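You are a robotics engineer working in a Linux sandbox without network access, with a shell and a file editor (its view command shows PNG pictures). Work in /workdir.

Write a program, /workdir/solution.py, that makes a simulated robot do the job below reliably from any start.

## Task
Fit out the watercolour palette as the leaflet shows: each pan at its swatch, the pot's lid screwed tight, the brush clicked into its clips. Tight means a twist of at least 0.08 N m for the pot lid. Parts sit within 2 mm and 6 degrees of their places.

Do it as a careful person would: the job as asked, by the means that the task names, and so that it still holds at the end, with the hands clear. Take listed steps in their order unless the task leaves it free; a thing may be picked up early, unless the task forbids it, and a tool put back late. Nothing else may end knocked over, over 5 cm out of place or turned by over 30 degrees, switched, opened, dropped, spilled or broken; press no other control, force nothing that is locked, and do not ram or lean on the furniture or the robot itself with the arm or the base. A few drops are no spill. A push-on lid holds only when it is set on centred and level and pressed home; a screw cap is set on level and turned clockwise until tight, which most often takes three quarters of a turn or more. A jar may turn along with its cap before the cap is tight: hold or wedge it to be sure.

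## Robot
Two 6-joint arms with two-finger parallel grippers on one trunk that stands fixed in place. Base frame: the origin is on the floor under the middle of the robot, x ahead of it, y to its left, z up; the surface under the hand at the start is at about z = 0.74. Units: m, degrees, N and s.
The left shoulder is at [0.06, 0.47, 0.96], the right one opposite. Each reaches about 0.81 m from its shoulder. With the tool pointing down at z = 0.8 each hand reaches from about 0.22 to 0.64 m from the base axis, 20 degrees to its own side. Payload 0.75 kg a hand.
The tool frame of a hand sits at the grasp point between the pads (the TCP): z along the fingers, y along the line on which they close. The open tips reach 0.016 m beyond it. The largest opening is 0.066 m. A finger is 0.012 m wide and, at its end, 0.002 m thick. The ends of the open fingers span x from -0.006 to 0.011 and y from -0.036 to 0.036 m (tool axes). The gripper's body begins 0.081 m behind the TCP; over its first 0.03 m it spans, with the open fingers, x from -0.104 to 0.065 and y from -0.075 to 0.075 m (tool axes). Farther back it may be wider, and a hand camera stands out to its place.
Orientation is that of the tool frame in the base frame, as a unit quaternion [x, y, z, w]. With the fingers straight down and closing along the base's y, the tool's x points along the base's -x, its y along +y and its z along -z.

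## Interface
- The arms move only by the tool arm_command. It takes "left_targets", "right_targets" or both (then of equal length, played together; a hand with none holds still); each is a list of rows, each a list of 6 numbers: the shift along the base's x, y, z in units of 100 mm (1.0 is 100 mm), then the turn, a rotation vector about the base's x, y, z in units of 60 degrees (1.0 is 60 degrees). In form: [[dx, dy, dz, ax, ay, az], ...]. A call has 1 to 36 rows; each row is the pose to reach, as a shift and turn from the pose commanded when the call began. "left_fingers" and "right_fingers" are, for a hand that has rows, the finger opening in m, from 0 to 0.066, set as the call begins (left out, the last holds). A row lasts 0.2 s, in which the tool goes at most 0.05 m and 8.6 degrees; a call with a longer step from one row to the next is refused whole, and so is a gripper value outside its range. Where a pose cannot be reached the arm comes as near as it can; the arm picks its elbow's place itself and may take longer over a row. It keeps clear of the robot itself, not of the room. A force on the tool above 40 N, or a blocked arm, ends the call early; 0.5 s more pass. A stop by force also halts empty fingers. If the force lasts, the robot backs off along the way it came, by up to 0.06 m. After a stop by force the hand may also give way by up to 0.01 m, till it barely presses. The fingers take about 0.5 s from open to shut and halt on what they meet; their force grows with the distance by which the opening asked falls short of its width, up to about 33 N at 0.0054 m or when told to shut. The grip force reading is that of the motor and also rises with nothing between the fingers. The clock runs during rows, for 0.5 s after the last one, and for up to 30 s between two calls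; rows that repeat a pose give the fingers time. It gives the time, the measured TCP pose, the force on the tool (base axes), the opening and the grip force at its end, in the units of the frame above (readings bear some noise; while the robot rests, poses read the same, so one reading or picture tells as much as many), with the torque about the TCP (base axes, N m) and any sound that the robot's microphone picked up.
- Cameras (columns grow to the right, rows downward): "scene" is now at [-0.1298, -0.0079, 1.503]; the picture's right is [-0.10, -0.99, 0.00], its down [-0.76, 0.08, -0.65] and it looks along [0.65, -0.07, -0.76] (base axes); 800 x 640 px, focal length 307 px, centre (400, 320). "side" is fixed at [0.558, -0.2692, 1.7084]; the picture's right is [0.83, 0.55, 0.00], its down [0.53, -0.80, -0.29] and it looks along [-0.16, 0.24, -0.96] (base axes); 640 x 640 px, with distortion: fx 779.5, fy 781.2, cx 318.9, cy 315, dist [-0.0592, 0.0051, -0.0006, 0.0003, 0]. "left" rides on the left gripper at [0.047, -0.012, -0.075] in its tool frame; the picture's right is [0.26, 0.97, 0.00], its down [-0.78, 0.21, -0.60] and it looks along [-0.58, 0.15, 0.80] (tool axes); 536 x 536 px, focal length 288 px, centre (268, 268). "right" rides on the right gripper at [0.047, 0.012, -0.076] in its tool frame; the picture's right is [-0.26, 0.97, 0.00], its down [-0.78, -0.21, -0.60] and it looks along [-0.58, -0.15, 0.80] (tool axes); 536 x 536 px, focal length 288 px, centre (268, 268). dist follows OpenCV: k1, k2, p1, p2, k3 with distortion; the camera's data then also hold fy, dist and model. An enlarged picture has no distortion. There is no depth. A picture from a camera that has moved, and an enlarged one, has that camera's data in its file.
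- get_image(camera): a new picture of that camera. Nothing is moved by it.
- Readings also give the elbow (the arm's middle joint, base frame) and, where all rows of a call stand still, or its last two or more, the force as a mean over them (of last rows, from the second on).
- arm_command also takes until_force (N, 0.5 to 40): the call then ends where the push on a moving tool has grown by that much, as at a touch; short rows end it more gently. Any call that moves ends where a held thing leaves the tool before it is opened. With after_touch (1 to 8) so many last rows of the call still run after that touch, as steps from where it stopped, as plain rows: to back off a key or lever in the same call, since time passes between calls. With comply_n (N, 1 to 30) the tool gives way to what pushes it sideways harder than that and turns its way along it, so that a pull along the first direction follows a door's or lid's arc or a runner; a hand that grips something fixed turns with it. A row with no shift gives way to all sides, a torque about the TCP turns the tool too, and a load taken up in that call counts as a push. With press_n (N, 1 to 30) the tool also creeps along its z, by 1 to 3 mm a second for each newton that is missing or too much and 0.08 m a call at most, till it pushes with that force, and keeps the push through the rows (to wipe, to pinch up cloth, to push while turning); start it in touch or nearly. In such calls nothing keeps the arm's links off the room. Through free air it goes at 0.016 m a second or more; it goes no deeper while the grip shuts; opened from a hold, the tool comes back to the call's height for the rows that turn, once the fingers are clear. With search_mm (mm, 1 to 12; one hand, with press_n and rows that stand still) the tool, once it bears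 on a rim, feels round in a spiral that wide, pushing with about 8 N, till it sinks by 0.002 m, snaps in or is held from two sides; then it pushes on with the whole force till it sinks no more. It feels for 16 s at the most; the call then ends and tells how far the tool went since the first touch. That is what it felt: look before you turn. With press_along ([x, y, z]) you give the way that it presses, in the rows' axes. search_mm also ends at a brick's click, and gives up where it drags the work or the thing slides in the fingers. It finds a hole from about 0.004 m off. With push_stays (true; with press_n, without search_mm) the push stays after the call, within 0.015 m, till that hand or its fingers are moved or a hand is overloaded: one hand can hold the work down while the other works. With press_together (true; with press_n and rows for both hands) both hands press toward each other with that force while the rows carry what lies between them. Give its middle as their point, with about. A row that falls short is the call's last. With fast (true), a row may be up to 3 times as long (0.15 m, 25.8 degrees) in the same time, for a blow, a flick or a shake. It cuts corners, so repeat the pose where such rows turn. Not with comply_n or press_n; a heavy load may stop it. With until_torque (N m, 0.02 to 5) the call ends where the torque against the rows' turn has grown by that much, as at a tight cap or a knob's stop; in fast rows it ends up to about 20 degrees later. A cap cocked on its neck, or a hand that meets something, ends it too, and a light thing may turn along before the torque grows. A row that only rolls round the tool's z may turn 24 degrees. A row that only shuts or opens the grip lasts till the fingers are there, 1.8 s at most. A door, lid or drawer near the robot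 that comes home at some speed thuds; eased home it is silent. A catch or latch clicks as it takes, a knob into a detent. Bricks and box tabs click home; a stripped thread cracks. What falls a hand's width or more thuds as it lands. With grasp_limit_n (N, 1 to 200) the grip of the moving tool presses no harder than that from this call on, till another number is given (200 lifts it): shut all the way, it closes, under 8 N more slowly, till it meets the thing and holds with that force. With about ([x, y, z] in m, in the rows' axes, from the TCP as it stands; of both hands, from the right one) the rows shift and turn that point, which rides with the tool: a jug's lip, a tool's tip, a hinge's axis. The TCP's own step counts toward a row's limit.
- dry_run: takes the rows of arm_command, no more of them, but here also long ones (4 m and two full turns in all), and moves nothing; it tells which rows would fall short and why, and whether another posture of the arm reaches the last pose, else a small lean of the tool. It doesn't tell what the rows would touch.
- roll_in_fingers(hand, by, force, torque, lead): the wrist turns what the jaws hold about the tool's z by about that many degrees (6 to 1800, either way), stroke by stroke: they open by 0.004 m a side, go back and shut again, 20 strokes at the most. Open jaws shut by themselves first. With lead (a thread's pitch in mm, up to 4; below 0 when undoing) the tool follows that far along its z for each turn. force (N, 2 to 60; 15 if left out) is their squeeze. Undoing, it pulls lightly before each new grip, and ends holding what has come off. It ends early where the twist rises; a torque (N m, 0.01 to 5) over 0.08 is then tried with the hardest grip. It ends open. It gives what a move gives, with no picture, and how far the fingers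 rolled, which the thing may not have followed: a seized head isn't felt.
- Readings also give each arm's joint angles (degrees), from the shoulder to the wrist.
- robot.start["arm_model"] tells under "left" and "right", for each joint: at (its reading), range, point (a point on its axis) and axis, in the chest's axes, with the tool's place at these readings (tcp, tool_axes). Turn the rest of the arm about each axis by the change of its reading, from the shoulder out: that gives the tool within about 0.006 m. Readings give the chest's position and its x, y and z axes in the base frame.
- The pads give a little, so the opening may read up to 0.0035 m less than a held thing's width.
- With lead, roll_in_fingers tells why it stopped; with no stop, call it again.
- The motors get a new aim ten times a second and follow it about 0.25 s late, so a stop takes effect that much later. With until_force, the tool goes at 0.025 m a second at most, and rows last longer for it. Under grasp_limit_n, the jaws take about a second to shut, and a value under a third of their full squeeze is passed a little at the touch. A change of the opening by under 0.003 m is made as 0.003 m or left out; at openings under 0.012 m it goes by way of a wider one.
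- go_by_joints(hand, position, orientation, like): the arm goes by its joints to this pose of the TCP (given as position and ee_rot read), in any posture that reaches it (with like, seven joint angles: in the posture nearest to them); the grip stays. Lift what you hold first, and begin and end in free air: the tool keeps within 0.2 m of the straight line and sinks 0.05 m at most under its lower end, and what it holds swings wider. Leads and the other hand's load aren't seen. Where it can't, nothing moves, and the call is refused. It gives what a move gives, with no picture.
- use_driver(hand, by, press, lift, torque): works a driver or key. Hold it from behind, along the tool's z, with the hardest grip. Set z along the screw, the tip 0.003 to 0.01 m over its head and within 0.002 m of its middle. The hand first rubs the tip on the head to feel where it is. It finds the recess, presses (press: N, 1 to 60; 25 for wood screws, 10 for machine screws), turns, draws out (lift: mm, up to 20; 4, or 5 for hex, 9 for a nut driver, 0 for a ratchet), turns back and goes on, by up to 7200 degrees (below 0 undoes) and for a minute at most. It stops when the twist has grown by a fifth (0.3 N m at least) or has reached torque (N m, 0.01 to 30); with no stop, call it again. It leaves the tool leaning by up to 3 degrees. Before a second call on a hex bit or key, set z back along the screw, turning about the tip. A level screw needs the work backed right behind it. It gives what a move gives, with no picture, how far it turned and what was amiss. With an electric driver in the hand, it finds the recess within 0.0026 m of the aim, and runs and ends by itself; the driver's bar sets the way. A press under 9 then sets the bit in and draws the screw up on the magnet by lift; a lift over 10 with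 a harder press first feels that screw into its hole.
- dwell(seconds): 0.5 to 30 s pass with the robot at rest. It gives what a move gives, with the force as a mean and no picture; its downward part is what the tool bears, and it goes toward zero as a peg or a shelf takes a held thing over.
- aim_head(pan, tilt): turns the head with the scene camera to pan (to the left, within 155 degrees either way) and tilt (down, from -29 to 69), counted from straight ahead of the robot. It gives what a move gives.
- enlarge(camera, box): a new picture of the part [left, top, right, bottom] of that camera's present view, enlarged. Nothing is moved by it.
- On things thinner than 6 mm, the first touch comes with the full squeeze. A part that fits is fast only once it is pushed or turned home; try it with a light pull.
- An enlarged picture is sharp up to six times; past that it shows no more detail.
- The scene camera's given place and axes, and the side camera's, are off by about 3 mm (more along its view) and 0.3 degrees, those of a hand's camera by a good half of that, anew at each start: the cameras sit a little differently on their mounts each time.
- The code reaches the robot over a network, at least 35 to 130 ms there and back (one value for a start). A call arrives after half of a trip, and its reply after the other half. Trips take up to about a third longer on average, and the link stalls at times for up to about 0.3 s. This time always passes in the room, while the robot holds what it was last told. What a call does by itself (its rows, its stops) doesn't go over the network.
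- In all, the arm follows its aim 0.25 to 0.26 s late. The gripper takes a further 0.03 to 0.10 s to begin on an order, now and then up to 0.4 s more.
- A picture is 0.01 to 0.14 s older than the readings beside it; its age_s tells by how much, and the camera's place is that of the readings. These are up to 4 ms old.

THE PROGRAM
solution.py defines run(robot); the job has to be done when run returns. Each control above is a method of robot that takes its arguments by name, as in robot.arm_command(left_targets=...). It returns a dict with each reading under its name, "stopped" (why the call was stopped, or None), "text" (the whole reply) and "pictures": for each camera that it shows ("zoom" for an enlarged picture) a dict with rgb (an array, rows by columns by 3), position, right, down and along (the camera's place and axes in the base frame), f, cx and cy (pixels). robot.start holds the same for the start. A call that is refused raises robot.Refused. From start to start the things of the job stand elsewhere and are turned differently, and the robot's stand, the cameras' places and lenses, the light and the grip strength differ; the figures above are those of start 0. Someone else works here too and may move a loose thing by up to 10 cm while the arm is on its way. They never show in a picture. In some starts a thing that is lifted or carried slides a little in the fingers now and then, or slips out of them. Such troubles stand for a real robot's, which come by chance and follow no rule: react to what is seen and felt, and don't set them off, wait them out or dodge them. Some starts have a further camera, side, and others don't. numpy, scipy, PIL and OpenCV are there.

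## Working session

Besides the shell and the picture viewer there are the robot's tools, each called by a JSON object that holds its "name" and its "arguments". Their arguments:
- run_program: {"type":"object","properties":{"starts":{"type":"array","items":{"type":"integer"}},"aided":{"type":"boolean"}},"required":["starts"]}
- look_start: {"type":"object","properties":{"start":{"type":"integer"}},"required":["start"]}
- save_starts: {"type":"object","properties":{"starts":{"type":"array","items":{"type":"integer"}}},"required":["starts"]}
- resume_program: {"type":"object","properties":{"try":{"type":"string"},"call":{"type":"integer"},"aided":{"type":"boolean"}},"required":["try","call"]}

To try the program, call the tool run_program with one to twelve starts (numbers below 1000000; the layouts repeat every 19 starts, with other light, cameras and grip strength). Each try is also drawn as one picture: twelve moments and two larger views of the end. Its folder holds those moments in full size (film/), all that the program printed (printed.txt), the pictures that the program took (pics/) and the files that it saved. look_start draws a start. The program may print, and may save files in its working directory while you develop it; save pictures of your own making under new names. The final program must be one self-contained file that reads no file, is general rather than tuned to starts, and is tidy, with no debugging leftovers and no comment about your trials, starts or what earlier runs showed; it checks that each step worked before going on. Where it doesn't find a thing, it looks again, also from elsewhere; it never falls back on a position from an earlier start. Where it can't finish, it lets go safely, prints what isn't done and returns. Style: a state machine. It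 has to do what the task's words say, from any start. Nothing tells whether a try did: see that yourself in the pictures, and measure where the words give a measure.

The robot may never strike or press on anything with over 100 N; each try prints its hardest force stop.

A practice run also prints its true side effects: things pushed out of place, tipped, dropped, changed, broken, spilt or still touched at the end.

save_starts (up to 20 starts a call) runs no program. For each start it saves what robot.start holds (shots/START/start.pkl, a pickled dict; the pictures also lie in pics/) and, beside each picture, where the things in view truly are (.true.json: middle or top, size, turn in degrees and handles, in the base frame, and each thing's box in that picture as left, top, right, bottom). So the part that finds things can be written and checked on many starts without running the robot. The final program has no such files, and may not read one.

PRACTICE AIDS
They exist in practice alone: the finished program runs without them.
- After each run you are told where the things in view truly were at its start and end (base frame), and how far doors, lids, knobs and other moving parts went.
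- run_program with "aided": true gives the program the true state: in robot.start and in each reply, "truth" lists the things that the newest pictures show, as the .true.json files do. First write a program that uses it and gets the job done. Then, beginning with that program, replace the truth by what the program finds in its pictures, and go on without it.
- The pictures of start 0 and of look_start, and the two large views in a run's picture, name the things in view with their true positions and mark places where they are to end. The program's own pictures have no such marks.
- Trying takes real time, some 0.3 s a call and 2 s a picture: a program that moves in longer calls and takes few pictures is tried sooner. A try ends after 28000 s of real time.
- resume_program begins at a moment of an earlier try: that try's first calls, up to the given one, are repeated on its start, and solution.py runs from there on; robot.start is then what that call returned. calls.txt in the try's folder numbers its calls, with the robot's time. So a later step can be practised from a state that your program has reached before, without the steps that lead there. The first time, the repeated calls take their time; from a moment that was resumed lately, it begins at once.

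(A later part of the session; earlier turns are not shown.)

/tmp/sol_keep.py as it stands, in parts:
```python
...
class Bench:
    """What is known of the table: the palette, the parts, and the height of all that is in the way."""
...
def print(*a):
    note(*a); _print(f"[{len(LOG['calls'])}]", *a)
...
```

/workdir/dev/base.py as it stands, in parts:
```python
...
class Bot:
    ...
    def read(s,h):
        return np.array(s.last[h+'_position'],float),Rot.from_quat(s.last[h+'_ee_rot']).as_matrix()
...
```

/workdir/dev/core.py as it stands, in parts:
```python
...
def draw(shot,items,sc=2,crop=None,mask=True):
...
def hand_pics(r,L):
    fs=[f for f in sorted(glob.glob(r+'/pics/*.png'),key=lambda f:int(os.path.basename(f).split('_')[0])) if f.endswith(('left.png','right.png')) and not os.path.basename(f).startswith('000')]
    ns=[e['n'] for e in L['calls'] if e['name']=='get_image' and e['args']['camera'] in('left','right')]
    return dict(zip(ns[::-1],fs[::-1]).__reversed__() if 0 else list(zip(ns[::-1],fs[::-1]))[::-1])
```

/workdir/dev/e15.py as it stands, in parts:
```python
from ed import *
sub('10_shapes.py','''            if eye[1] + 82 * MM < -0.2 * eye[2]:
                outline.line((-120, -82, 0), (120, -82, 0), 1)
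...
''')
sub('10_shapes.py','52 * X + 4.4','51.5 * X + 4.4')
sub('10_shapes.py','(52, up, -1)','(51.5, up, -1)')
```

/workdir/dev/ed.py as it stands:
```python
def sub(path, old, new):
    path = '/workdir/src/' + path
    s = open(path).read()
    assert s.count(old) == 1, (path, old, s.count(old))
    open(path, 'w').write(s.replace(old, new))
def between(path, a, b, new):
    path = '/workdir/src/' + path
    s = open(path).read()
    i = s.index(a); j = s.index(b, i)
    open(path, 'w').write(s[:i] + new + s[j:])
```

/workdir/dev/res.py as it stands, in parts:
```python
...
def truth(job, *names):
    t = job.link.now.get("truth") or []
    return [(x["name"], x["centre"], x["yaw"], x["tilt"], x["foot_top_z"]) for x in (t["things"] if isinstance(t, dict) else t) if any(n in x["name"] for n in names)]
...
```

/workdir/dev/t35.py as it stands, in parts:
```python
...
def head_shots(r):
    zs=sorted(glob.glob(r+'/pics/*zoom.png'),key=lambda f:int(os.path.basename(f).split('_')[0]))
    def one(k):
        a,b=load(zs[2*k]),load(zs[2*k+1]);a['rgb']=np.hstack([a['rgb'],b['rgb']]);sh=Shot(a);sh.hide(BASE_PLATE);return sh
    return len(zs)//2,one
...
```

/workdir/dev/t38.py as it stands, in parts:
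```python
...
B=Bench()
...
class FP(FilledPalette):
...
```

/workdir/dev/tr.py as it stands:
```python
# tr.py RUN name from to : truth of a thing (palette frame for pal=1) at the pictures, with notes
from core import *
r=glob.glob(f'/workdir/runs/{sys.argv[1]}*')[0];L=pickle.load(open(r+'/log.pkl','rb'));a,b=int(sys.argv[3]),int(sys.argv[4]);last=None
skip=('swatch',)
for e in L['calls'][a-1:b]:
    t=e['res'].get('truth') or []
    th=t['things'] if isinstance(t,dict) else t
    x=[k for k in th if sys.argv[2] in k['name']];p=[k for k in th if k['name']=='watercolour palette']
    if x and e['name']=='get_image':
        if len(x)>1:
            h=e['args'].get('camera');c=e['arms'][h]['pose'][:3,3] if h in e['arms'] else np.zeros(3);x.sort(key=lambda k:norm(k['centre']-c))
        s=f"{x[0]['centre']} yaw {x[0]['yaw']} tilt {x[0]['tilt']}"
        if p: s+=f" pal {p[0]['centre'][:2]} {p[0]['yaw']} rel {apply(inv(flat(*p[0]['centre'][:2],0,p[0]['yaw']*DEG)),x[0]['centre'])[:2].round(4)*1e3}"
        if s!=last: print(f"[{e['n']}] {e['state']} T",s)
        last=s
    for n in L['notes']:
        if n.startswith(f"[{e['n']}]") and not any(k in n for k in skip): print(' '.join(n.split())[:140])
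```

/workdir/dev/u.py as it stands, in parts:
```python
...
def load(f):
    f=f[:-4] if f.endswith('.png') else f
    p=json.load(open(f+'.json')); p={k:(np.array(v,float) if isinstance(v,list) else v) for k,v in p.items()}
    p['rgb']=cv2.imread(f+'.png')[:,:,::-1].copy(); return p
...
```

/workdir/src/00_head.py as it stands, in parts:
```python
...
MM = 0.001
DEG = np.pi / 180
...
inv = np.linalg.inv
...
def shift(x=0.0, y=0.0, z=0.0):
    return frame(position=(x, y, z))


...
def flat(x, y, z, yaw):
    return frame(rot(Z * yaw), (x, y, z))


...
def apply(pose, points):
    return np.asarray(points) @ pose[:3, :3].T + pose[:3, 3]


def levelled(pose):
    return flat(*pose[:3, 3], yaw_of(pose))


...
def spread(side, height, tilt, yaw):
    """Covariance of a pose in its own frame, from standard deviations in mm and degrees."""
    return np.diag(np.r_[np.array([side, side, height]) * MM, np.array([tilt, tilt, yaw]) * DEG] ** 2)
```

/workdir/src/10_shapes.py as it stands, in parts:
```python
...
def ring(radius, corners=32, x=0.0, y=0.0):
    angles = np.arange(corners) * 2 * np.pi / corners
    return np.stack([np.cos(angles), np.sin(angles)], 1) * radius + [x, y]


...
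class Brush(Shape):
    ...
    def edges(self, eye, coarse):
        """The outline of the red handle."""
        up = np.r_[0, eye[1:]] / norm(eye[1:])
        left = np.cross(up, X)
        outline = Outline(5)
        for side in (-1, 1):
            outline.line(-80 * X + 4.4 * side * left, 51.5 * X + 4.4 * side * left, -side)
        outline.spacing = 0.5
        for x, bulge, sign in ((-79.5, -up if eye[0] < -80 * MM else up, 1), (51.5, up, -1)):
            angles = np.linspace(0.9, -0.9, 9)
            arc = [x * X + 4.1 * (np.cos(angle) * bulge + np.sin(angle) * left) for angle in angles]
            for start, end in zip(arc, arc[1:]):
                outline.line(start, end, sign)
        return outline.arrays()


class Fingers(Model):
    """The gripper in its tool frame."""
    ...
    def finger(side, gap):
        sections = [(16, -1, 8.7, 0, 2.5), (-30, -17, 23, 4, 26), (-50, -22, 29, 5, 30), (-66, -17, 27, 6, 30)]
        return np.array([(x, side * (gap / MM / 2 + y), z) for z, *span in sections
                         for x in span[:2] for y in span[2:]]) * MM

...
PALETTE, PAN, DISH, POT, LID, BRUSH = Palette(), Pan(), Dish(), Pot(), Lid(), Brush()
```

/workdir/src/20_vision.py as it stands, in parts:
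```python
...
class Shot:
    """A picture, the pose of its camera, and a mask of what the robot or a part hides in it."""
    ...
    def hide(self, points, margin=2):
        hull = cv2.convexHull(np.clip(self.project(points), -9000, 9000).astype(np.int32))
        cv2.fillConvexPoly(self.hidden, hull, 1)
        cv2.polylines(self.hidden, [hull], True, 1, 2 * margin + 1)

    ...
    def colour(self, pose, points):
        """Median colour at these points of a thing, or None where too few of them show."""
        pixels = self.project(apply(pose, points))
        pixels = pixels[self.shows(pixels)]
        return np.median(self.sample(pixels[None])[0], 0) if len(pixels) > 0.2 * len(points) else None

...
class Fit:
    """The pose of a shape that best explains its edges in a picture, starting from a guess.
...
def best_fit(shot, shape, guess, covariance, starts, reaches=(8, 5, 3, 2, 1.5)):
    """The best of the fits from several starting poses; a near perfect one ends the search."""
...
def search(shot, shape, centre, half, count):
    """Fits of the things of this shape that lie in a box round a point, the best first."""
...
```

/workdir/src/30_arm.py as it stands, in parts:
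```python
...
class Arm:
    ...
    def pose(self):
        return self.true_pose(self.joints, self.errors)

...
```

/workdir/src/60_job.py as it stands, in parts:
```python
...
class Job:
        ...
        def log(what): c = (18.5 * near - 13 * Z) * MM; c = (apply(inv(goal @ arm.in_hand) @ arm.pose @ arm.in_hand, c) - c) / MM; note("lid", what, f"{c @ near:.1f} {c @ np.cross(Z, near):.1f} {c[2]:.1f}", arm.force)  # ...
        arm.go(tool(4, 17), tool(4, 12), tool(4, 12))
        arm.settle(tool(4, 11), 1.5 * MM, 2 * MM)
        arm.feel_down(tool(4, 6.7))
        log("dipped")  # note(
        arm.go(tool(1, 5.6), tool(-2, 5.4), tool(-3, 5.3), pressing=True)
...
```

```bash
cd /workdir/dev && cat > t40.py <<'E'
from t38 import *
m2=FP(1,0,2,0);R={}
for r in sorted(glob.glob('/workdir/runs/029*')):
    L=pickle.load(open(r+'/log.pkl','rb'));P=hand_pics(r,L)
    F=[f for f in L['fits'] if f['shape']=='Palette' and L['calls'][f['n']-1]['state']=='lay' and f['n'] in P]
    for j,f in enumerate(F[:6]):
        if 'start26' in r and f['n']>360: continue
        e=L['calls'][f['n']-1];h=e['args']['camera'];a=e['arms'][h];sh=Shot(load(P[f['n']]),f['cam'])
        gap=[c['res'][h+'_finger_gap'] for c in L['calls'][:f['n']] if h+'_finger_gap' in c['res']][-1]
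        for s in(-1,1): sh.hide(apply(a['pose'],Fingers.finger(s,gap)))
        ih=a['in_hand'];to=np.kron(np.eye(2),ih[:3,:3].T);bs=[]
        for loose in(.3,1,2):
            slip=np.diag(np.r_[np.array([2,.5,1.5*loose])*MM,np.array([.7,3*loose,.7])*DEG]**2)
            bs.append(best_fit(sh,BRUSH,a['pose']@ih,to@slip@to.T,[a['pose']@shift(x*MM,0,z*MM)@ih for x,z in[(0,0),*ring(3,6)]]))
        sh.hide(apply(bs[1].pose,BRUSH.body),4);G=f['guess']
        for p in(B.pot,B.lid): sh.hide(apply(G@p.seat,p.shape.body))
        th=e['res']['truth'];th=th['things'] if isinstance(th,dict) else th
        tb=[t for t in th if 'travel' in t['name']];tp=[t for t in th if t['name']=='watercolour palette']
        tr=apply(inv(flat(*tp[0]['centre'][:2],0,tp[0]['yaw']*DEG)),tb[0]['centre'])*1e3-[4,-96,756.8]
        g=best_fit(sh,m2,G,spread(5,3,1.5,2),[G@shift(x*MM,y*MM) for x,y in[(0,0),*ring(5,6)]])
        o=[np.r_[apply(inv(g.pose),apply(b.pose,[.004,0,0]))*1e3-[4,-96,2.8]-tr,np.degrees(np.arcsin((inv(g.pose)@b.pose)[2,0])),b.support] for b in bs]
        for k in range(3): R.setdefault(k,[]).append(o[k])
        if j<2 or 'start23' in r: print(os.path.basename(r)[9:],f['n'],*[x.round(1) for x in o],tb[0]['foot_top_z'])
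for k,v in R.items(): v=np.array(v);print(k,np.median(v,0),v.std(0),abs(v).max(0))
E
python3 t40.py | sed 's/  */ /g'
```

```text
22 357 [ 0.1 -0.1 -0.8 -1. 0.9] [ 0.1 -0. -1.3 -1.3 0.9] [ 0.1 -0. -1.7 -1.6 0.9] [0.773, 0.783]
22 359 [-0.5 0. 0.6 -0.8 0.9] [-0.6 0.1 -0.2 -1.2 0.9] [-0.6 0.1 -0.5 -1.4 0.9] [0.76, 0.771]
23 339 [ 0.2 2.1 -8.9 -0.8 0.5] [ 0.9 1.8 -4.6 5.4 0.7] [ 0.8 1. -3.4 7.8 0.8] [0.773, 0.801]
23 341 [-0.5 1.1 -5.4 0.5 0.7] [ 0. 1.1 -5.2 2.6 0.8] [ 0.1 1.1 -5.3 3.2 0.8] [0.765, 0.781]
23 352 [ 0.3 1.3 -4.8 -0.3 0.7] [ 0.6 1.4 -4.7 0.8 0.7] [ 0.8 1.2 -4.1 1.5 0.7] [0.763, 0.781]
23 354 [ 0. 2.1 -5.2 -0.6 0.7] [-0.1 2.1 -5. -1.3 0.7] [-0.1 2.1 -4.8 -1.8 0.7] [0.762, 0.78]
23 366 [ 1. 1.4 -5.7 -0.1 0.8] [ 1. 1.3 -5. -0.7 0.7] [ 0.9 1.2 -4.2 -1.6 0.8] [0.761, 0.78]
23 368 [-0.5 1.5 -5. 0.2 0.9] [-0.1 1.4 -4.7 1.6 0.9] [-0.1 1.5 -4.8 1.9 0.9] [0.763, 0.782]
26 324 [1. 0.9 0.4 0. 1. ] [ 1. 0.9 -0.1 -0. 1. ] [ 1. 1. -0.5 0.3 1. ] [0.769, 0.781]
26 326 [ 0.5 0.8 0.2 -1. 1. ] [ 0.5 0.9 -0.6 -1.4 1. ] [ 0.5 1. -1.2 -1.2 1. ] [0.76, 0.773]
29 402 [ 1.6 0.5 -2.3 -0.8 0.9] [ 1.5 0.4 -1.9 -1.7 0.9] [ 1.5 0.4 -1.8 -1.6 0.9] [0.772, 0.787]
29 404 [ 0.7 0.2 -2.2 -1.8 0.9] [ 0.7 0.2 -2.1 -1.7 0.9] [ 0.7 0.2 -2.1 -1.7 0.9] [0.759, 0.773]
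31 355 [-1.7 1.8 -3.2 -0. 0.9] [-1.6 1.7 -2. 2.1 0.9] [-1.6 1.7 -1.6 1.9 0.9] [0.775, 0.794]
31 357 [ 0.4 1.1 -3.5 -0.2 0.8] [ 0.4 1.1 -2.8 1.7 0.9] [ 0.4 1. -2.5 2.5 0.8] [0.762, 0.782]
33 353 [-0.1 1.4 -0.5 -0.5 1. ] [ 0. 1.5 -1. -0.8 1. ] [ 0.1 1.5 -1.5 -0.9 1. ] [0.775, 0.787]
33 355 [-1.2 0.9 -0.2 0.6 0.9] [-1.1 1. -0.9 0.4 0.9] [-1. 1.1 -1.5 0.7 0.9] [0.762, 0.772]
34 352 [ 1.7 0.6 0.8 -0.7 1. ] [ 1.7 0.7 -0.4 -0.9 1. ] [ 1.7 0.8 -1.3 -1. 1. ] [0.772, 0.784]
34 354 [ 1.5 0.8 -0.3 -1.3 1. ] [ 1.4 1. -1.7 -2.4 1. ] [ 1.4 1.2 -3. -1.8 1. ] [0.759, 0.772]
35 447 [-0.1 0.3 -0. -1.3 0.8] [-0.1 0.2 -0.6 -2.5 0.8] [-0.2 0.2 -0.9 -2.8 0.8] [0.771, 0.783]
35 455 [ 0.6 0.5 0.8 -1.1 0.8] [ 0.5 0.4 0.4 -2.8 0.8] [ 0.5 0.4 0.2 -3.4 0.8] [0.773, 0.787]
36 350 [ 0.1 -0.5 2. -1.7 1. ] [ 0. -0.4 1.1 -2.7 1. ] [ 0. -0.3 0.4 -2.8 1. ] [0.769, 0.784]
36 352 [ 0.4 0.3 0. -2.3 1. ] [ 0.4 0.4 -0.9 -3.9 1. ] [ 0.3 0.4 -1.5 -4.1 1. ] [0.757, 0.774]
37 354 [ 1.8 0.9 1. -0.4 1. ] [1.8 1. 0.5 0.2 1. ] [ 1.9 1.1 -0.1 0.3 1. ] [0.771, 0.784]
37 356 [ 1. 0.7 -0.6 -1.7 1. ] [ 1. 0.9 -1.5 -2.6 1. ] [ 1. 1. -2.2 -2.8 1. ] [0.757, 0.772]
49 411 [ 0.9 0.5 0.2 -0.8 0.8] [ 0.9 0.6 -0.3 -1.4 0.8] [ 0.9 0.6 -0.6 -1.4 0.8] [0.77, 0.783]
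49 413 [ 1.4 0.9 -0.7 -1.2 0.7] [ 1.4 1. -1.2 -2.2 0.8] [ 1.4 1. -1.6 -2.4 0.8] [0.759, 0.771]
0 [ 0.25 0.68 -0.61 -0.75 0.85] [0.84 0.65 2.33 0.82 0.11] [1.8 2.13 8.9 2.42 1. ]
1 [ 0.38 0.7 -0.99 -1.27 0.87] [0.81 0.61 1.66 1.9 0.1 ] [1.83 2.1 5.23 5.41 1. ]
2 [ 0.38 0.78 -1.4 -1.38 0.89] [0.8 0.58 1.4 2.28 0.1 ] [1.87 2.07 5.34 7.77 1. ]
```

```bash
cd /workdir/dev && python3 show.py 029_start23 325 356 1.1 3 && python3 tr.py 029_start23 travel 320 356 | head -30
```

```text
[320] turn 160 [-1.48 0.41 -1.02] 0.01 15.2
[321] turn 200 [-1.76 0.42 -1.19] 0.01 15.9
[322] turn 240 [-2.5 0.59 -2.05] 0.15 17.7
[323] turn 280 [-2.86 0.47 -2.36] 0.21 19.1
[324] turn 320 [-2.67 0.96 -2.54] 0.18 17.5
[330] check T [0.223, -0.364, 0.752] yaw -101.0 tilt 6 pal [0.472, -0.148] -86.0 rel [ 198.1 -263.5]
[330] check lid 1.00 [-1.13 -0.41 -0.17] 0.5
[330] plan brush right lean 0 x0 cost 0.9 [ 225.87 -359.48 744.42]
[339] lay T [0.378, -0.158, 0.787] yaw -86.0 tilt 107 pal [0.472, -0.148] -86.0 rel [  3.4 -94.5]
[339] in hand brush 1.00 0.33 [-2.89 -1.04 -3.35 0.09 7.83 0.13]
[341] lay T [0.377, -0.161, 0.773] yaw -85.0 tilt 109 pal [0.472, -0.148] -86.0 rel [  6.3 -95.7]
[341] in hand brush 1.00 0.33 [ 0.01 0.03 -0.11 -0.01 0.28 -0.01]
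[350] touch [-0.91 2.16 0.71 0.43 0.15 -0.2 ] 10.7
[352] lay T [0.376, -0.159, 0.772] yaw -85.0 tilt 107 pal [0.472, -0.148] -86.0 rel [  4.3 -96.5]
[352] in hand brush 1.00 0.35 [-0. -0.16 -0.06 -0.02 0.13 -0.09]
[354] lay T [0.375, -0.16, 0.771] yaw -85.0 tilt 107 pal [0.472, -0.148] -86.0 rel [  5.2 -97.6]
[354] in hand brush 1.00 0.33 [ 0.03 0.16 -0.14 -0.03 0.4 -0.12]
```

View /workdir/v/a.png

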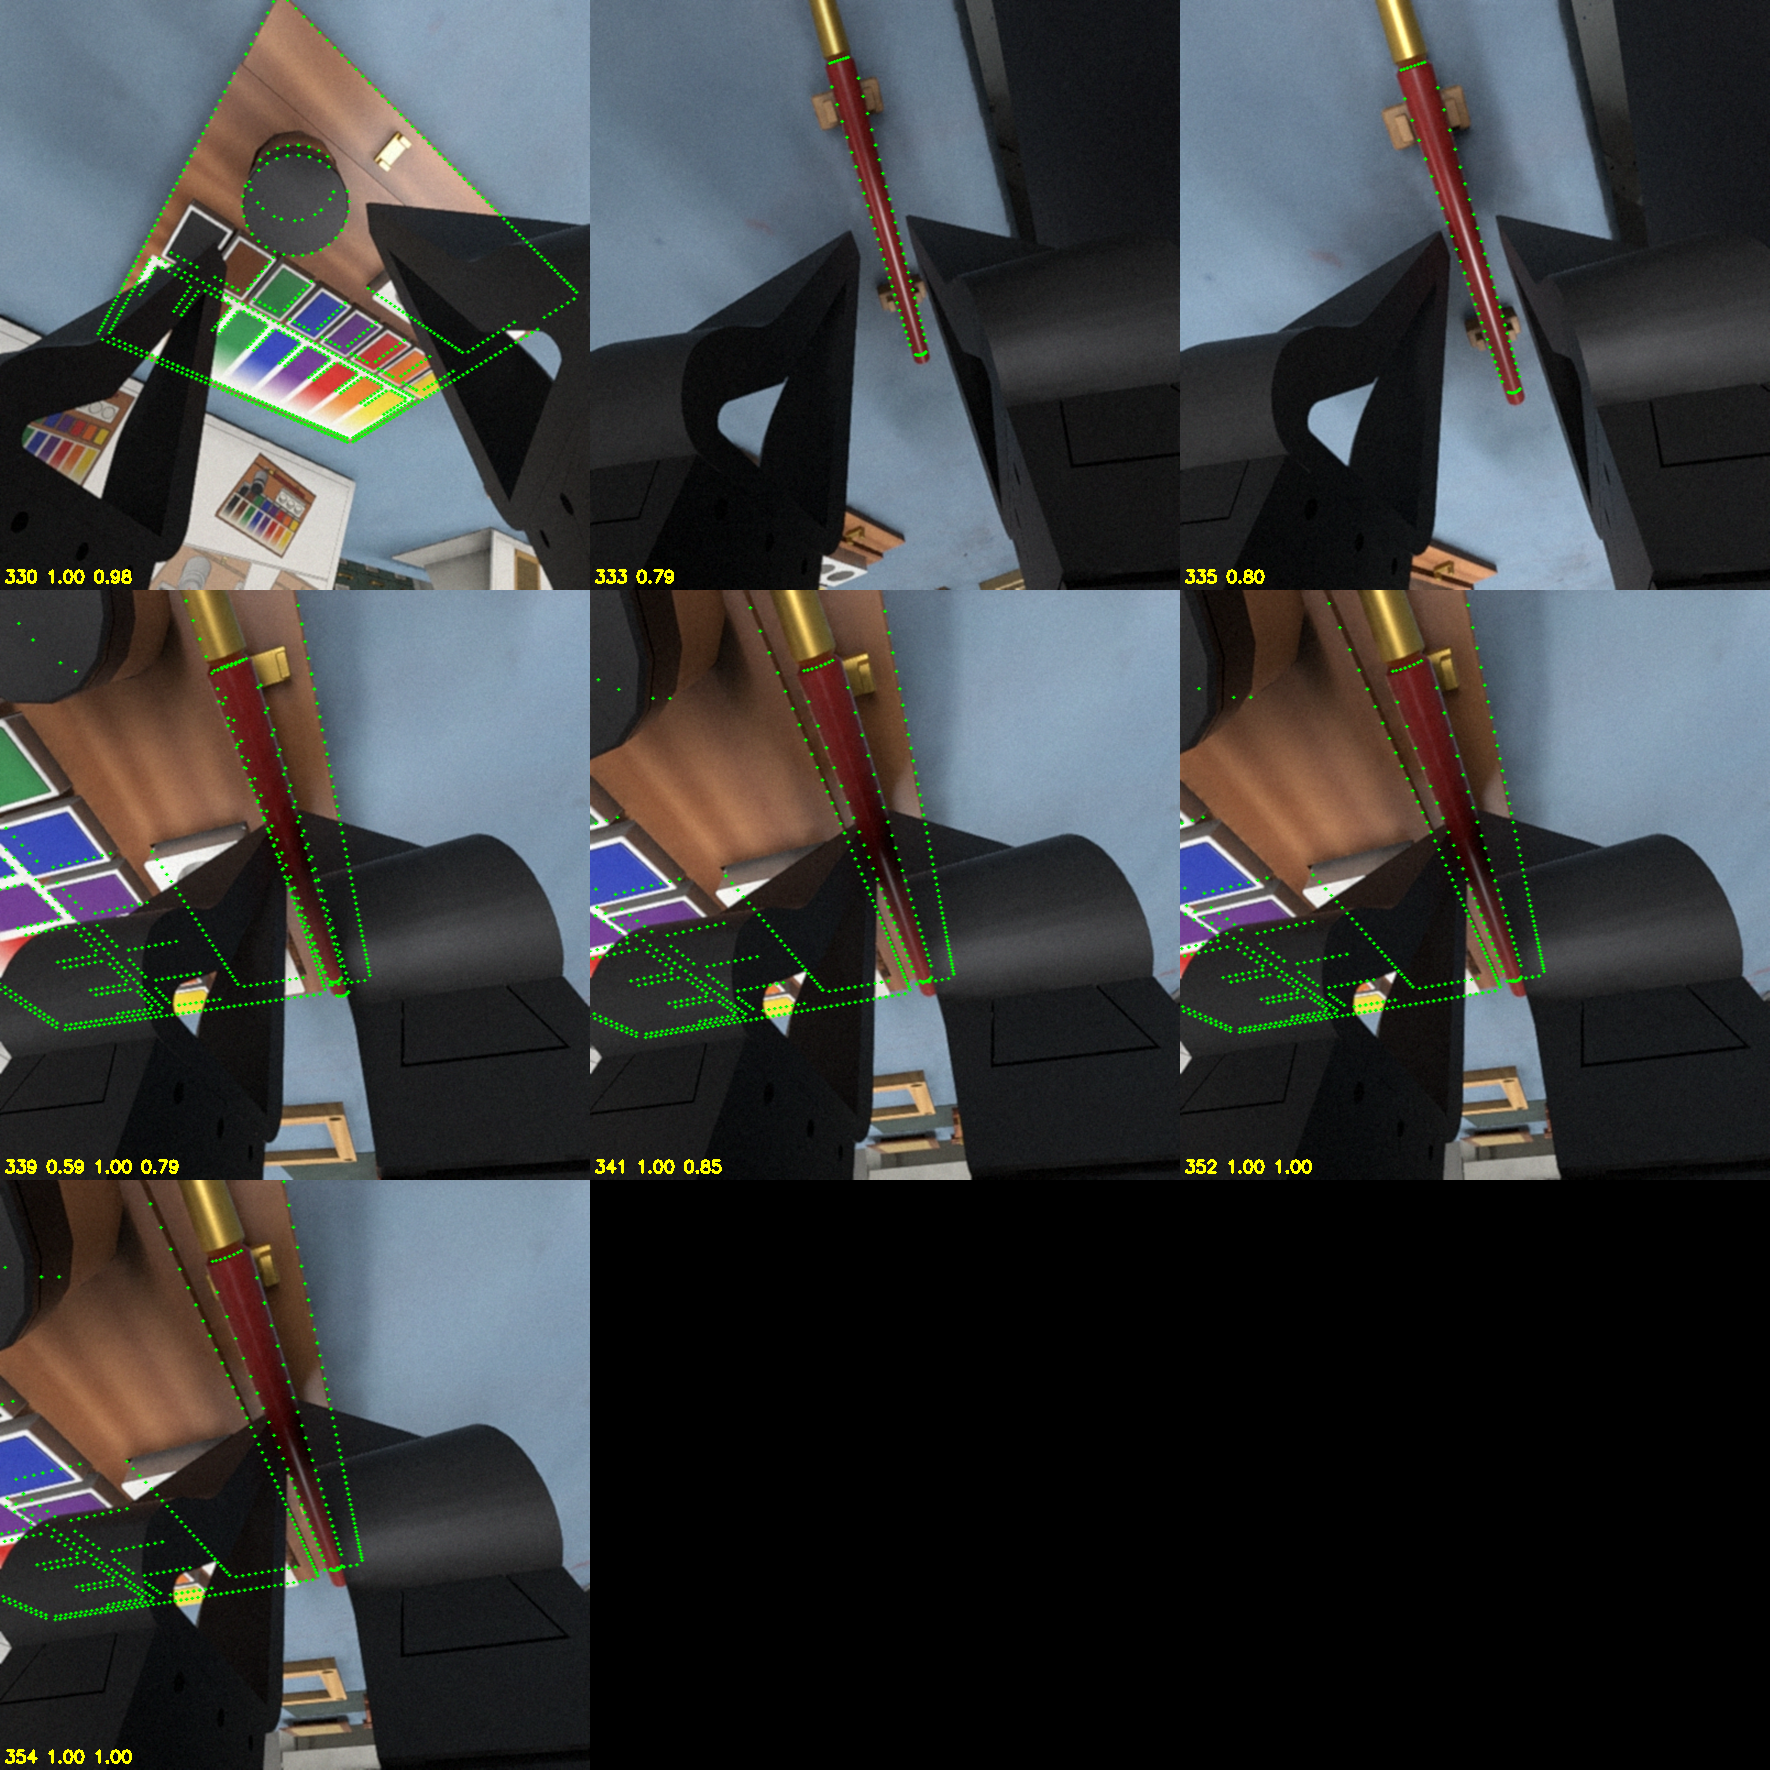

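```bash
cd /workdir/dev && cat > t41.py <<'E'
from t23 import *
B=Bench();ims=[]
for r in sorted(glob.glob('/workdir/runs/029*')+glob.glob('/workdir/runs/028*')):
    L=pickle.load(open(r+'/log.pkl','rb'));P=hand_pics(r,L)
    F=[f for f in L['fits'] if f['shape']=='Brush' and f['fn']=='see_part' and f['n'] in P]
    for f in F[:2]:
        e=L['calls'][f['n']-1];sh=Shot(load(P[f['n']]),f['cam']);sh.hidden=np.unpackbits(f['hidden'])[:sh.hidden.size].reshape(sh.hidden.shape)
        th=e['res']['truth'];th=th['things'] if isinstance(th,dict) else th
        tb=[t for t in th if 'travel' in t['name']]
        o=[]
        for lv in BRUSH.levels:
            fs=search(sh,BRUSH,(*f['guess'][:2,3],lv),(.11,.11),3)
            o.append(f"{fs[0].support:.2f}/{fs[0].seen:.2f} z{fs[0].pose[2,3]*1e3:.1f}" if fs else '-')
        g=best_fit(sh,BRUSH,f['guess'],spread(5,5,1,5),[f['pose']@shift(z=z*MM) for z in(0,-6,6)])
        print(os.path.basename(r),f['n'],'true',tb[0]['centre'][2] if tb else None,'guess',round(f['guess'][2,3],4),o,f"free {g.support:.2f} z{g.pose[2,3]*1e3:.1f}")
    F=[f for f in L['fits'] if f['shape']=='Brush' and f['fn']=='see_in_hand' and f['n'] in P]
    if F and len(ims)<8:
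        f=F[-1];e=L['calls'][f['n']-1];h=e['args']['camera'];a=e['arms'][h];sh=Shot(load(P[f['n']]),f['cam'])
        gap=[c['res'][h+'_finger_gap'] for c in L['calls'][:f['n']] if h+'_finger_gap' in c['res']][-1]
        for s in(-1,1): sh.hide(apply(a['pose'],Fingers.finger(s,gap)))
        sh.rgb=255*(sh.rgb/255)**.5
        ims.append(draw(sh,[],2)[400:820,480:800])
cv2.imwrite('/workdir/v/a.png',np.vstack([np.hstack(ims[i:i+4]) for i in range(0,8,4)]))
E
python3 t41.py | sed 's/  */ /g'
```

```text
028_start20 13 true 0.752 guess 0.7525 ['1.00/1.00 z753.2', '0.88/1.00 z744.6'] free 1.00 z753.1
028_start20 16 true 0.752 guess 0.7519 ['0.97/1.00 z753.5', '0.88/1.00 z745.8'] free 0.97 z753.3
028_start3 13 true 0.752 guess 0.7523 ['1.00/1.00 z752.8', '0.88/1.00 z744.5'] free 1.00 z752.2
028_start3 15 true 0.752 guess 0.7512 ['0.88/1.00 z751.9', '0.89/1.00 z745.5'] free 1.00 z752.0
028_start4 13 true 0.752 guess 0.7526 ['0.98/1.00 z753.5', '0.88/1.00 z744.7'] free 1.00 z753.3
028_start4 16 true 0.752 guess 0.7523 ['1.00/1.00 z753.6', '0.86/1.00 z745.2'] free 1.00 z753.5
028_start7 13 true 0.752 guess 0.7529 ['1.00/1.00 z753.2', '0.88/1.00 z744.6'] free 1.00 z753.3
028_start7 15 true 0.752 guess 0.7519 ['0.98/1.00 z753.1', '0.86/1.00 z745.0'] free 0.98 z752.7
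029_start22 351 true 0.752 guess 0.7527 ['0.98/1.00 z753.3', '0.86/1.00 z744.5'] free 0.98 z753.2
029_start22 353 true 0.752 guess 0.7519 ['0.94/1.00 z752.7', '0.83/1.00 z745.0'] free 0.97 z751.9
029_start23 333 true 0.752 guess 0.7444 ['1.00/1.00 z752.9', '0.85/1.00 z744.5'] free 0.98 z752.2
029_start23 335 true 0.752 guess 0.7468 ['0.92/1.00 z753.1', '0.86/1.00 z745.2'] free 0.92 z753.4
029_start26 318 true 0.752 guess 0.7529 ['1.00/1.00 z753.1', '0.88/1.00 z744.6'] free 1.00 z753.0
029_start26 320 true 0.752 guess 0.7522 ['0.98/1.00 z753.3', '0.88/1.00 z745.1'] free 0.98 z753.1
029_start29 394 true 0.752 guess 0.7524 ['1.00/1.00 z753.2', '0.88/1.00 z744.7'] free 1.00 z753.1
029_start29 396 true 0.752 guess 0.7516 ['1.00/1.00 z753.3', '0.88/1.00 z745.2'] free 1.00 z753.0
029_start31 319 true 0.752 guess 0.7524 ['1.00/1.00 z753.3', '0.88/1.00 z744.6'] free 1.00 z753.3
029_start31 322 true 0.752 guess 0.7516 ['0.88/1.00 z752.0', '0.88/1.00 z744.8'] free 1.00 z752.8
029_start32 373 true 0.752 guess 0.7445 ['0.98/0.76 z753.3', '0.84/0.74 z744.5'] free 0.84 z747.0
029_start32 383 true 0.752 guess 0.7519 ['-', '-'] free 0.00 z749.8
029_start33 346 true 0.752 guess 0.7524 ['1.00/1.00 z753.5', '0.88/1.00 z744.6'] free 1.00 z753.8
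029_start33 348 true 0.752 guess 0.7525 ['0.98/1.00 z753.2', '0.85/1.00 z744.9'] free 0.98 z753.1
029_start34 345 true 0.752 guess 0.7521 ['1.00/0.79 z753.0', '0.85/0.80 z744.6'] free 1.00 z752.5
029_start34 348 true 0.752 guess 0.7518 ['1.00/1.00 z753.2', '0.88/1.00 z744.9'] free 1.00 z752.5
029_start35 439 true 0.752 guess 0.7526 ['1.00/1.00 z753.5', '0.88/1.00 z744.8'] free 1.00 z753.6
029_start35 443 true 0.752 guess 0.753 ['1.00/1.00 z753.6', '0.88/1.00 z745.2'] free 1.00 z753.9
029_start36 344 true 0.752 guess 0.7523 ['1.00/0.94 z753.3', '0.87/0.92 z744.8'] free 1.00 z753.5
029_start36 346 true 0.752 guess 0.7533 ['1.00/1.00 z753.3', '0.88/1.00 z745.2'] free 1.00 z753.8
029_start37 338 true 0.752 guess 0.7453 ['1.00/0.74 z753.5', '0.84/0.76 z744.8'] free 0.84 z746.7
029_start37 348 true 0.752 guess 0.7526 ['1.00/0.91 z753.9', '0.87/0.92 z744.7'] free 1.00 z754.3
029_start49 403 true 0.752 guess 0.7527 ['1.00/1.00 z753.8', '0.88/1.00 z744.8'] free 1.00 z754.1
029_start49 407 true 0.752 guess 0.7529 ['1.00/1.00 z754.0', '0.88/1.00 z745.3'] free 1.00 z754.1
```

View /workdir/v/a.png

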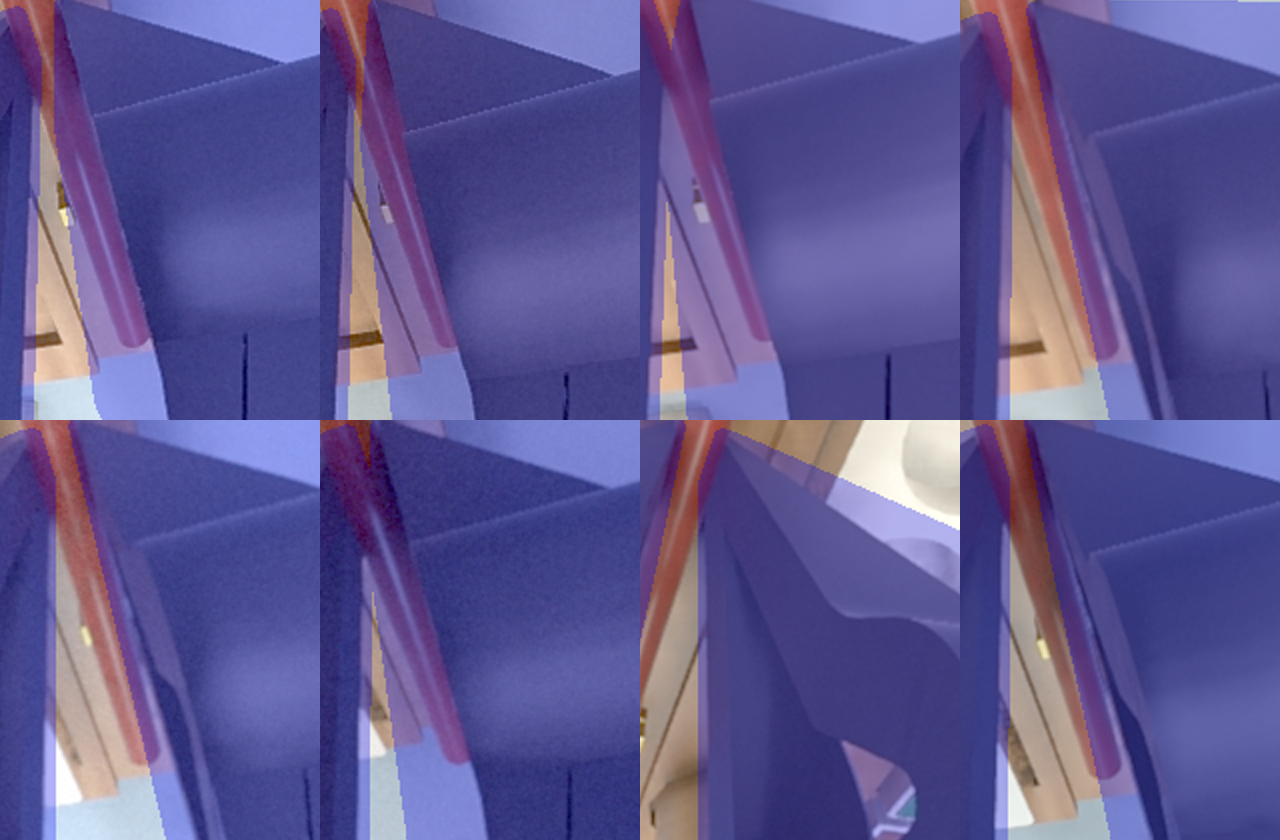

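```bash
cd /workdir/dev && python3 - <<'E'
from ed import *
sub('10_shapes.py','51.5 * X + 4.4','52 * X + 4.4')
sub('10_shapes.py','(51.5, up, -1)','(52, up, -1)')
E
cat > t42.py <<'E'
from t35 import *
R={}
def add(k,sh,T):
    row=[]
    for p in(BRUSH.face,BRUSH.ferrule,BRUSH.past_butt):
        c=sh.colour(T,p);row+=[np.nan]*2 if c is None else [c@[1,-2.2,1.2]/c[0],(c[1]-c[2])/c[0]]
    R.setdefault(k,[]).append(row)
for r in sorted(glob.glob('/workdir/runs/02[0-9]*')):
    if not os.path.exists(r+'/log.pkl'): continue
    L=pickle.load(open(r+'/log.pkl','rb'));P=hand_pics(r,L);s=int(r.split('start')[1])
    n,one=head_shots(r)
    if n:
        t=truth(s)['travel brush'][0] if 'travel brush' in truth(s) else None
        if t:
            sh=one(0);G=flat(*t['centre'][:2],.7525,t['yaw']*DEG)@shift(-.004)
            f=best_fit(sh,BRUSH,G,spread(4,1,.5,3),[G@shift(x*MM,y*MM) for x,y in[(0,0),*ring(4,6)]])
            if f.support>.8 and f.seen>.3: add('head',sh,f.pose)
            else: print(os.path.basename(r),f.support,f.seen)
        if 'fitted out' in open(r+'/notes.txt').read() and n>1 and r.split('/')[-1][:3] in('025','029'):
            sh=one(n-1);g=[f for f in L['fits'] if f['shape']=='Palette' and f['support']>.8][-1]['pose']
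            pal=Fit(sh,PALETTE,levelled(g),spread(3,1,.5,4),(8,5,3,2,1.5,1.5));f=Fit(sh,BRUSH,pal.pose@shift(0,-.096,.0028),spread(2,1,.5,2),(5,3,2,1.5));add('head seat',sh,f.pose)
    for f in L['fits']:
        if f['shape']=='Brush' and f['n'] in P and f['fn']!='see_in_hand' and f['support']>.75:
            sh=Shot(load(P[f['n']]),f['cam']);sh.hidden=np.unpackbits(f['hidden'])[:sh.hidden.size].reshape(sh.hidden.shape)
            g=best_fit(sh,BRUSH,f['pose'],spread(4,4,1,3),[f['pose']])
            if g.support>.9: add(f['fn'],sh,g.pose)
print('red,yellow: face ferrule past')
for k,v in R.items():
    v=np.array(v);print(k,len(v),np.isnan(v).sum(0)[::2])
    for q in(0,5,50,95,100): print(' ',q,np.nanpercentile(v,q,0))
E
python3 t42.py
```

```text
029_start36 0.0 0.5909090909090909
red,yellow: face ferrule past
head 30 [0 4 1]
  0 [ 0.44 -0.02 -0.4   0.38 -0.15 -0.23]
  5 [ 0.49 -0.01 -0.38  0.38 -0.11 -0.2 ]
  50 [ 0.56  0.03 -0.34  0.4  -0.04 -0.08]
  95 [ 0.62  0.05 -0.27  0.46  0.04 -0.02]
  100 [ 0.64  0.07 -0.26  0.46  0.07  0.  ]
see_part 70 [0 2 0]
  0 [ 0.41 -0.03 -0.43 -0.08 -0.32 -0.22]
  5 [ 0.46  0.   -0.42  0.16 -0.1  -0.18]
  50 [ 0.58  0.03 -0.31  0.33 -0.02 -0.06]
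  95 [ 0.68  0.05 -0.13  0.43  0.06  0.23]
  100 [0.72 0.06 0.04 0.44 0.09 0.42]
check 1 [0 0 0]
  0 [ 0.6   0.03 -0.36  0.43  0.05  0.18]
  5 [ 0.6   0.03 -0.36  0.43  0.05  0.18]
  50 [ 0.6   0.03 -0.36  0.43  0.05  0.18]
  95 [ 0.6   0.03 -0.36  0.43  0.05  0.18]
  100 [ 0.6   0.03 -0.36  0.43  0.05  0.18]
head seat 11 [0 0 0]
  0 [ 0.56 -0.01 -0.39 -0.02  0.02  0.19]
  5 [ 0.57 -0.   -0.39  0.14  0.02  0.19]
  50 [ 0.59  0.02 -0.29  0.4   0.06  0.21]
  95 [ 0.64  0.04 -0.1   0.44  0.12  0.24]
  100 [0.65 0.05 0.06 0.46 0.13 0.24]
confirm_seat 21 [0 0 0]
  0 [ 0.45 -0.02 -0.41  0.18 -0.3   0.1 ]
  5 [ 0.53  0.01 -0.4   0.31  0.01  0.13]
  50 [ 0.6   0.02 -0.33  0.39  0.06  0.22]
  95 [ 0.68  0.05 -0.28  0.43  0.09  0.24]
  100 [0.69 0.05 0.05 0.45 0.09 0.41]
```

```bash
cd /workdir/dev && cat > t43.py <<'E'
from t35 import *
r='/workdir/runs/029_start36';n,one=head_shots(r);sh=one(0);t=truth(36)['travel brush'][0];print(t)
G=flat(*t['centre'][:2],.7525,t['yaw']*DEG)@shift(-.004)
cv2.imwrite('/workdir/v/a.png',draw(sh,[(BRUSH,G)],1))
print(open(r+'/notes.txt').read()[:300])
E
python3 t43.py; grep -n brush ../runs/029_start36/notes.txt | head
```

```text
{'name': 'travel brush', 'centre': [0.229, -0.237, 0.752], 'size': [0.168, 0.009, 0.009], 'yaw': -78.0, 'tilt': 5, 'foot_top_z': [0.748, 0.757]}
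[6] survey missing ['pan 2', 'pan 4', 'pan 5', 'brush']
[8] calibrate left 0.98 0.89 [-10.62  19.98  -5.36   1.17   3.05   3.03]
[10] calibrate left 1.00 0.83 [ 1.88  1.    1.49  0.1   0.3  -0.06]
[14] calibrate right 0.94 0.79 [ 2.49  4.18 -2.41 -1.72  1.05  0.35]
[16] calibrate right 1.00 0.87 [ 0
1:[6] survey missing ['pan 2', 'pan 4', 'pan 5', 'brush']
134:[341] plan brush right lean 0 x0 cost 1.3 [ 218.84 -228.51  752.27] 
135:[350] in hand brush 1.00 0.36 [-0.87  0.28 -0.17 -0.    0.45  0.06]
137:[352] in hand brush 1.00 0.36 [-0.07  0.01 -0.21  0.    0.36  0.05]
140:[360] in hand brush 0.96 0.36 [-0.05  0.03  0.03 -0.    0.25 -0.09]
142:[362] in hand brush 1.00 0.36 [-0.07 -0.   -0.21  0.    0.43  0.02]
146:[373] check brush 0.94 [-0.84 -0.15  1.12] 0.3
```

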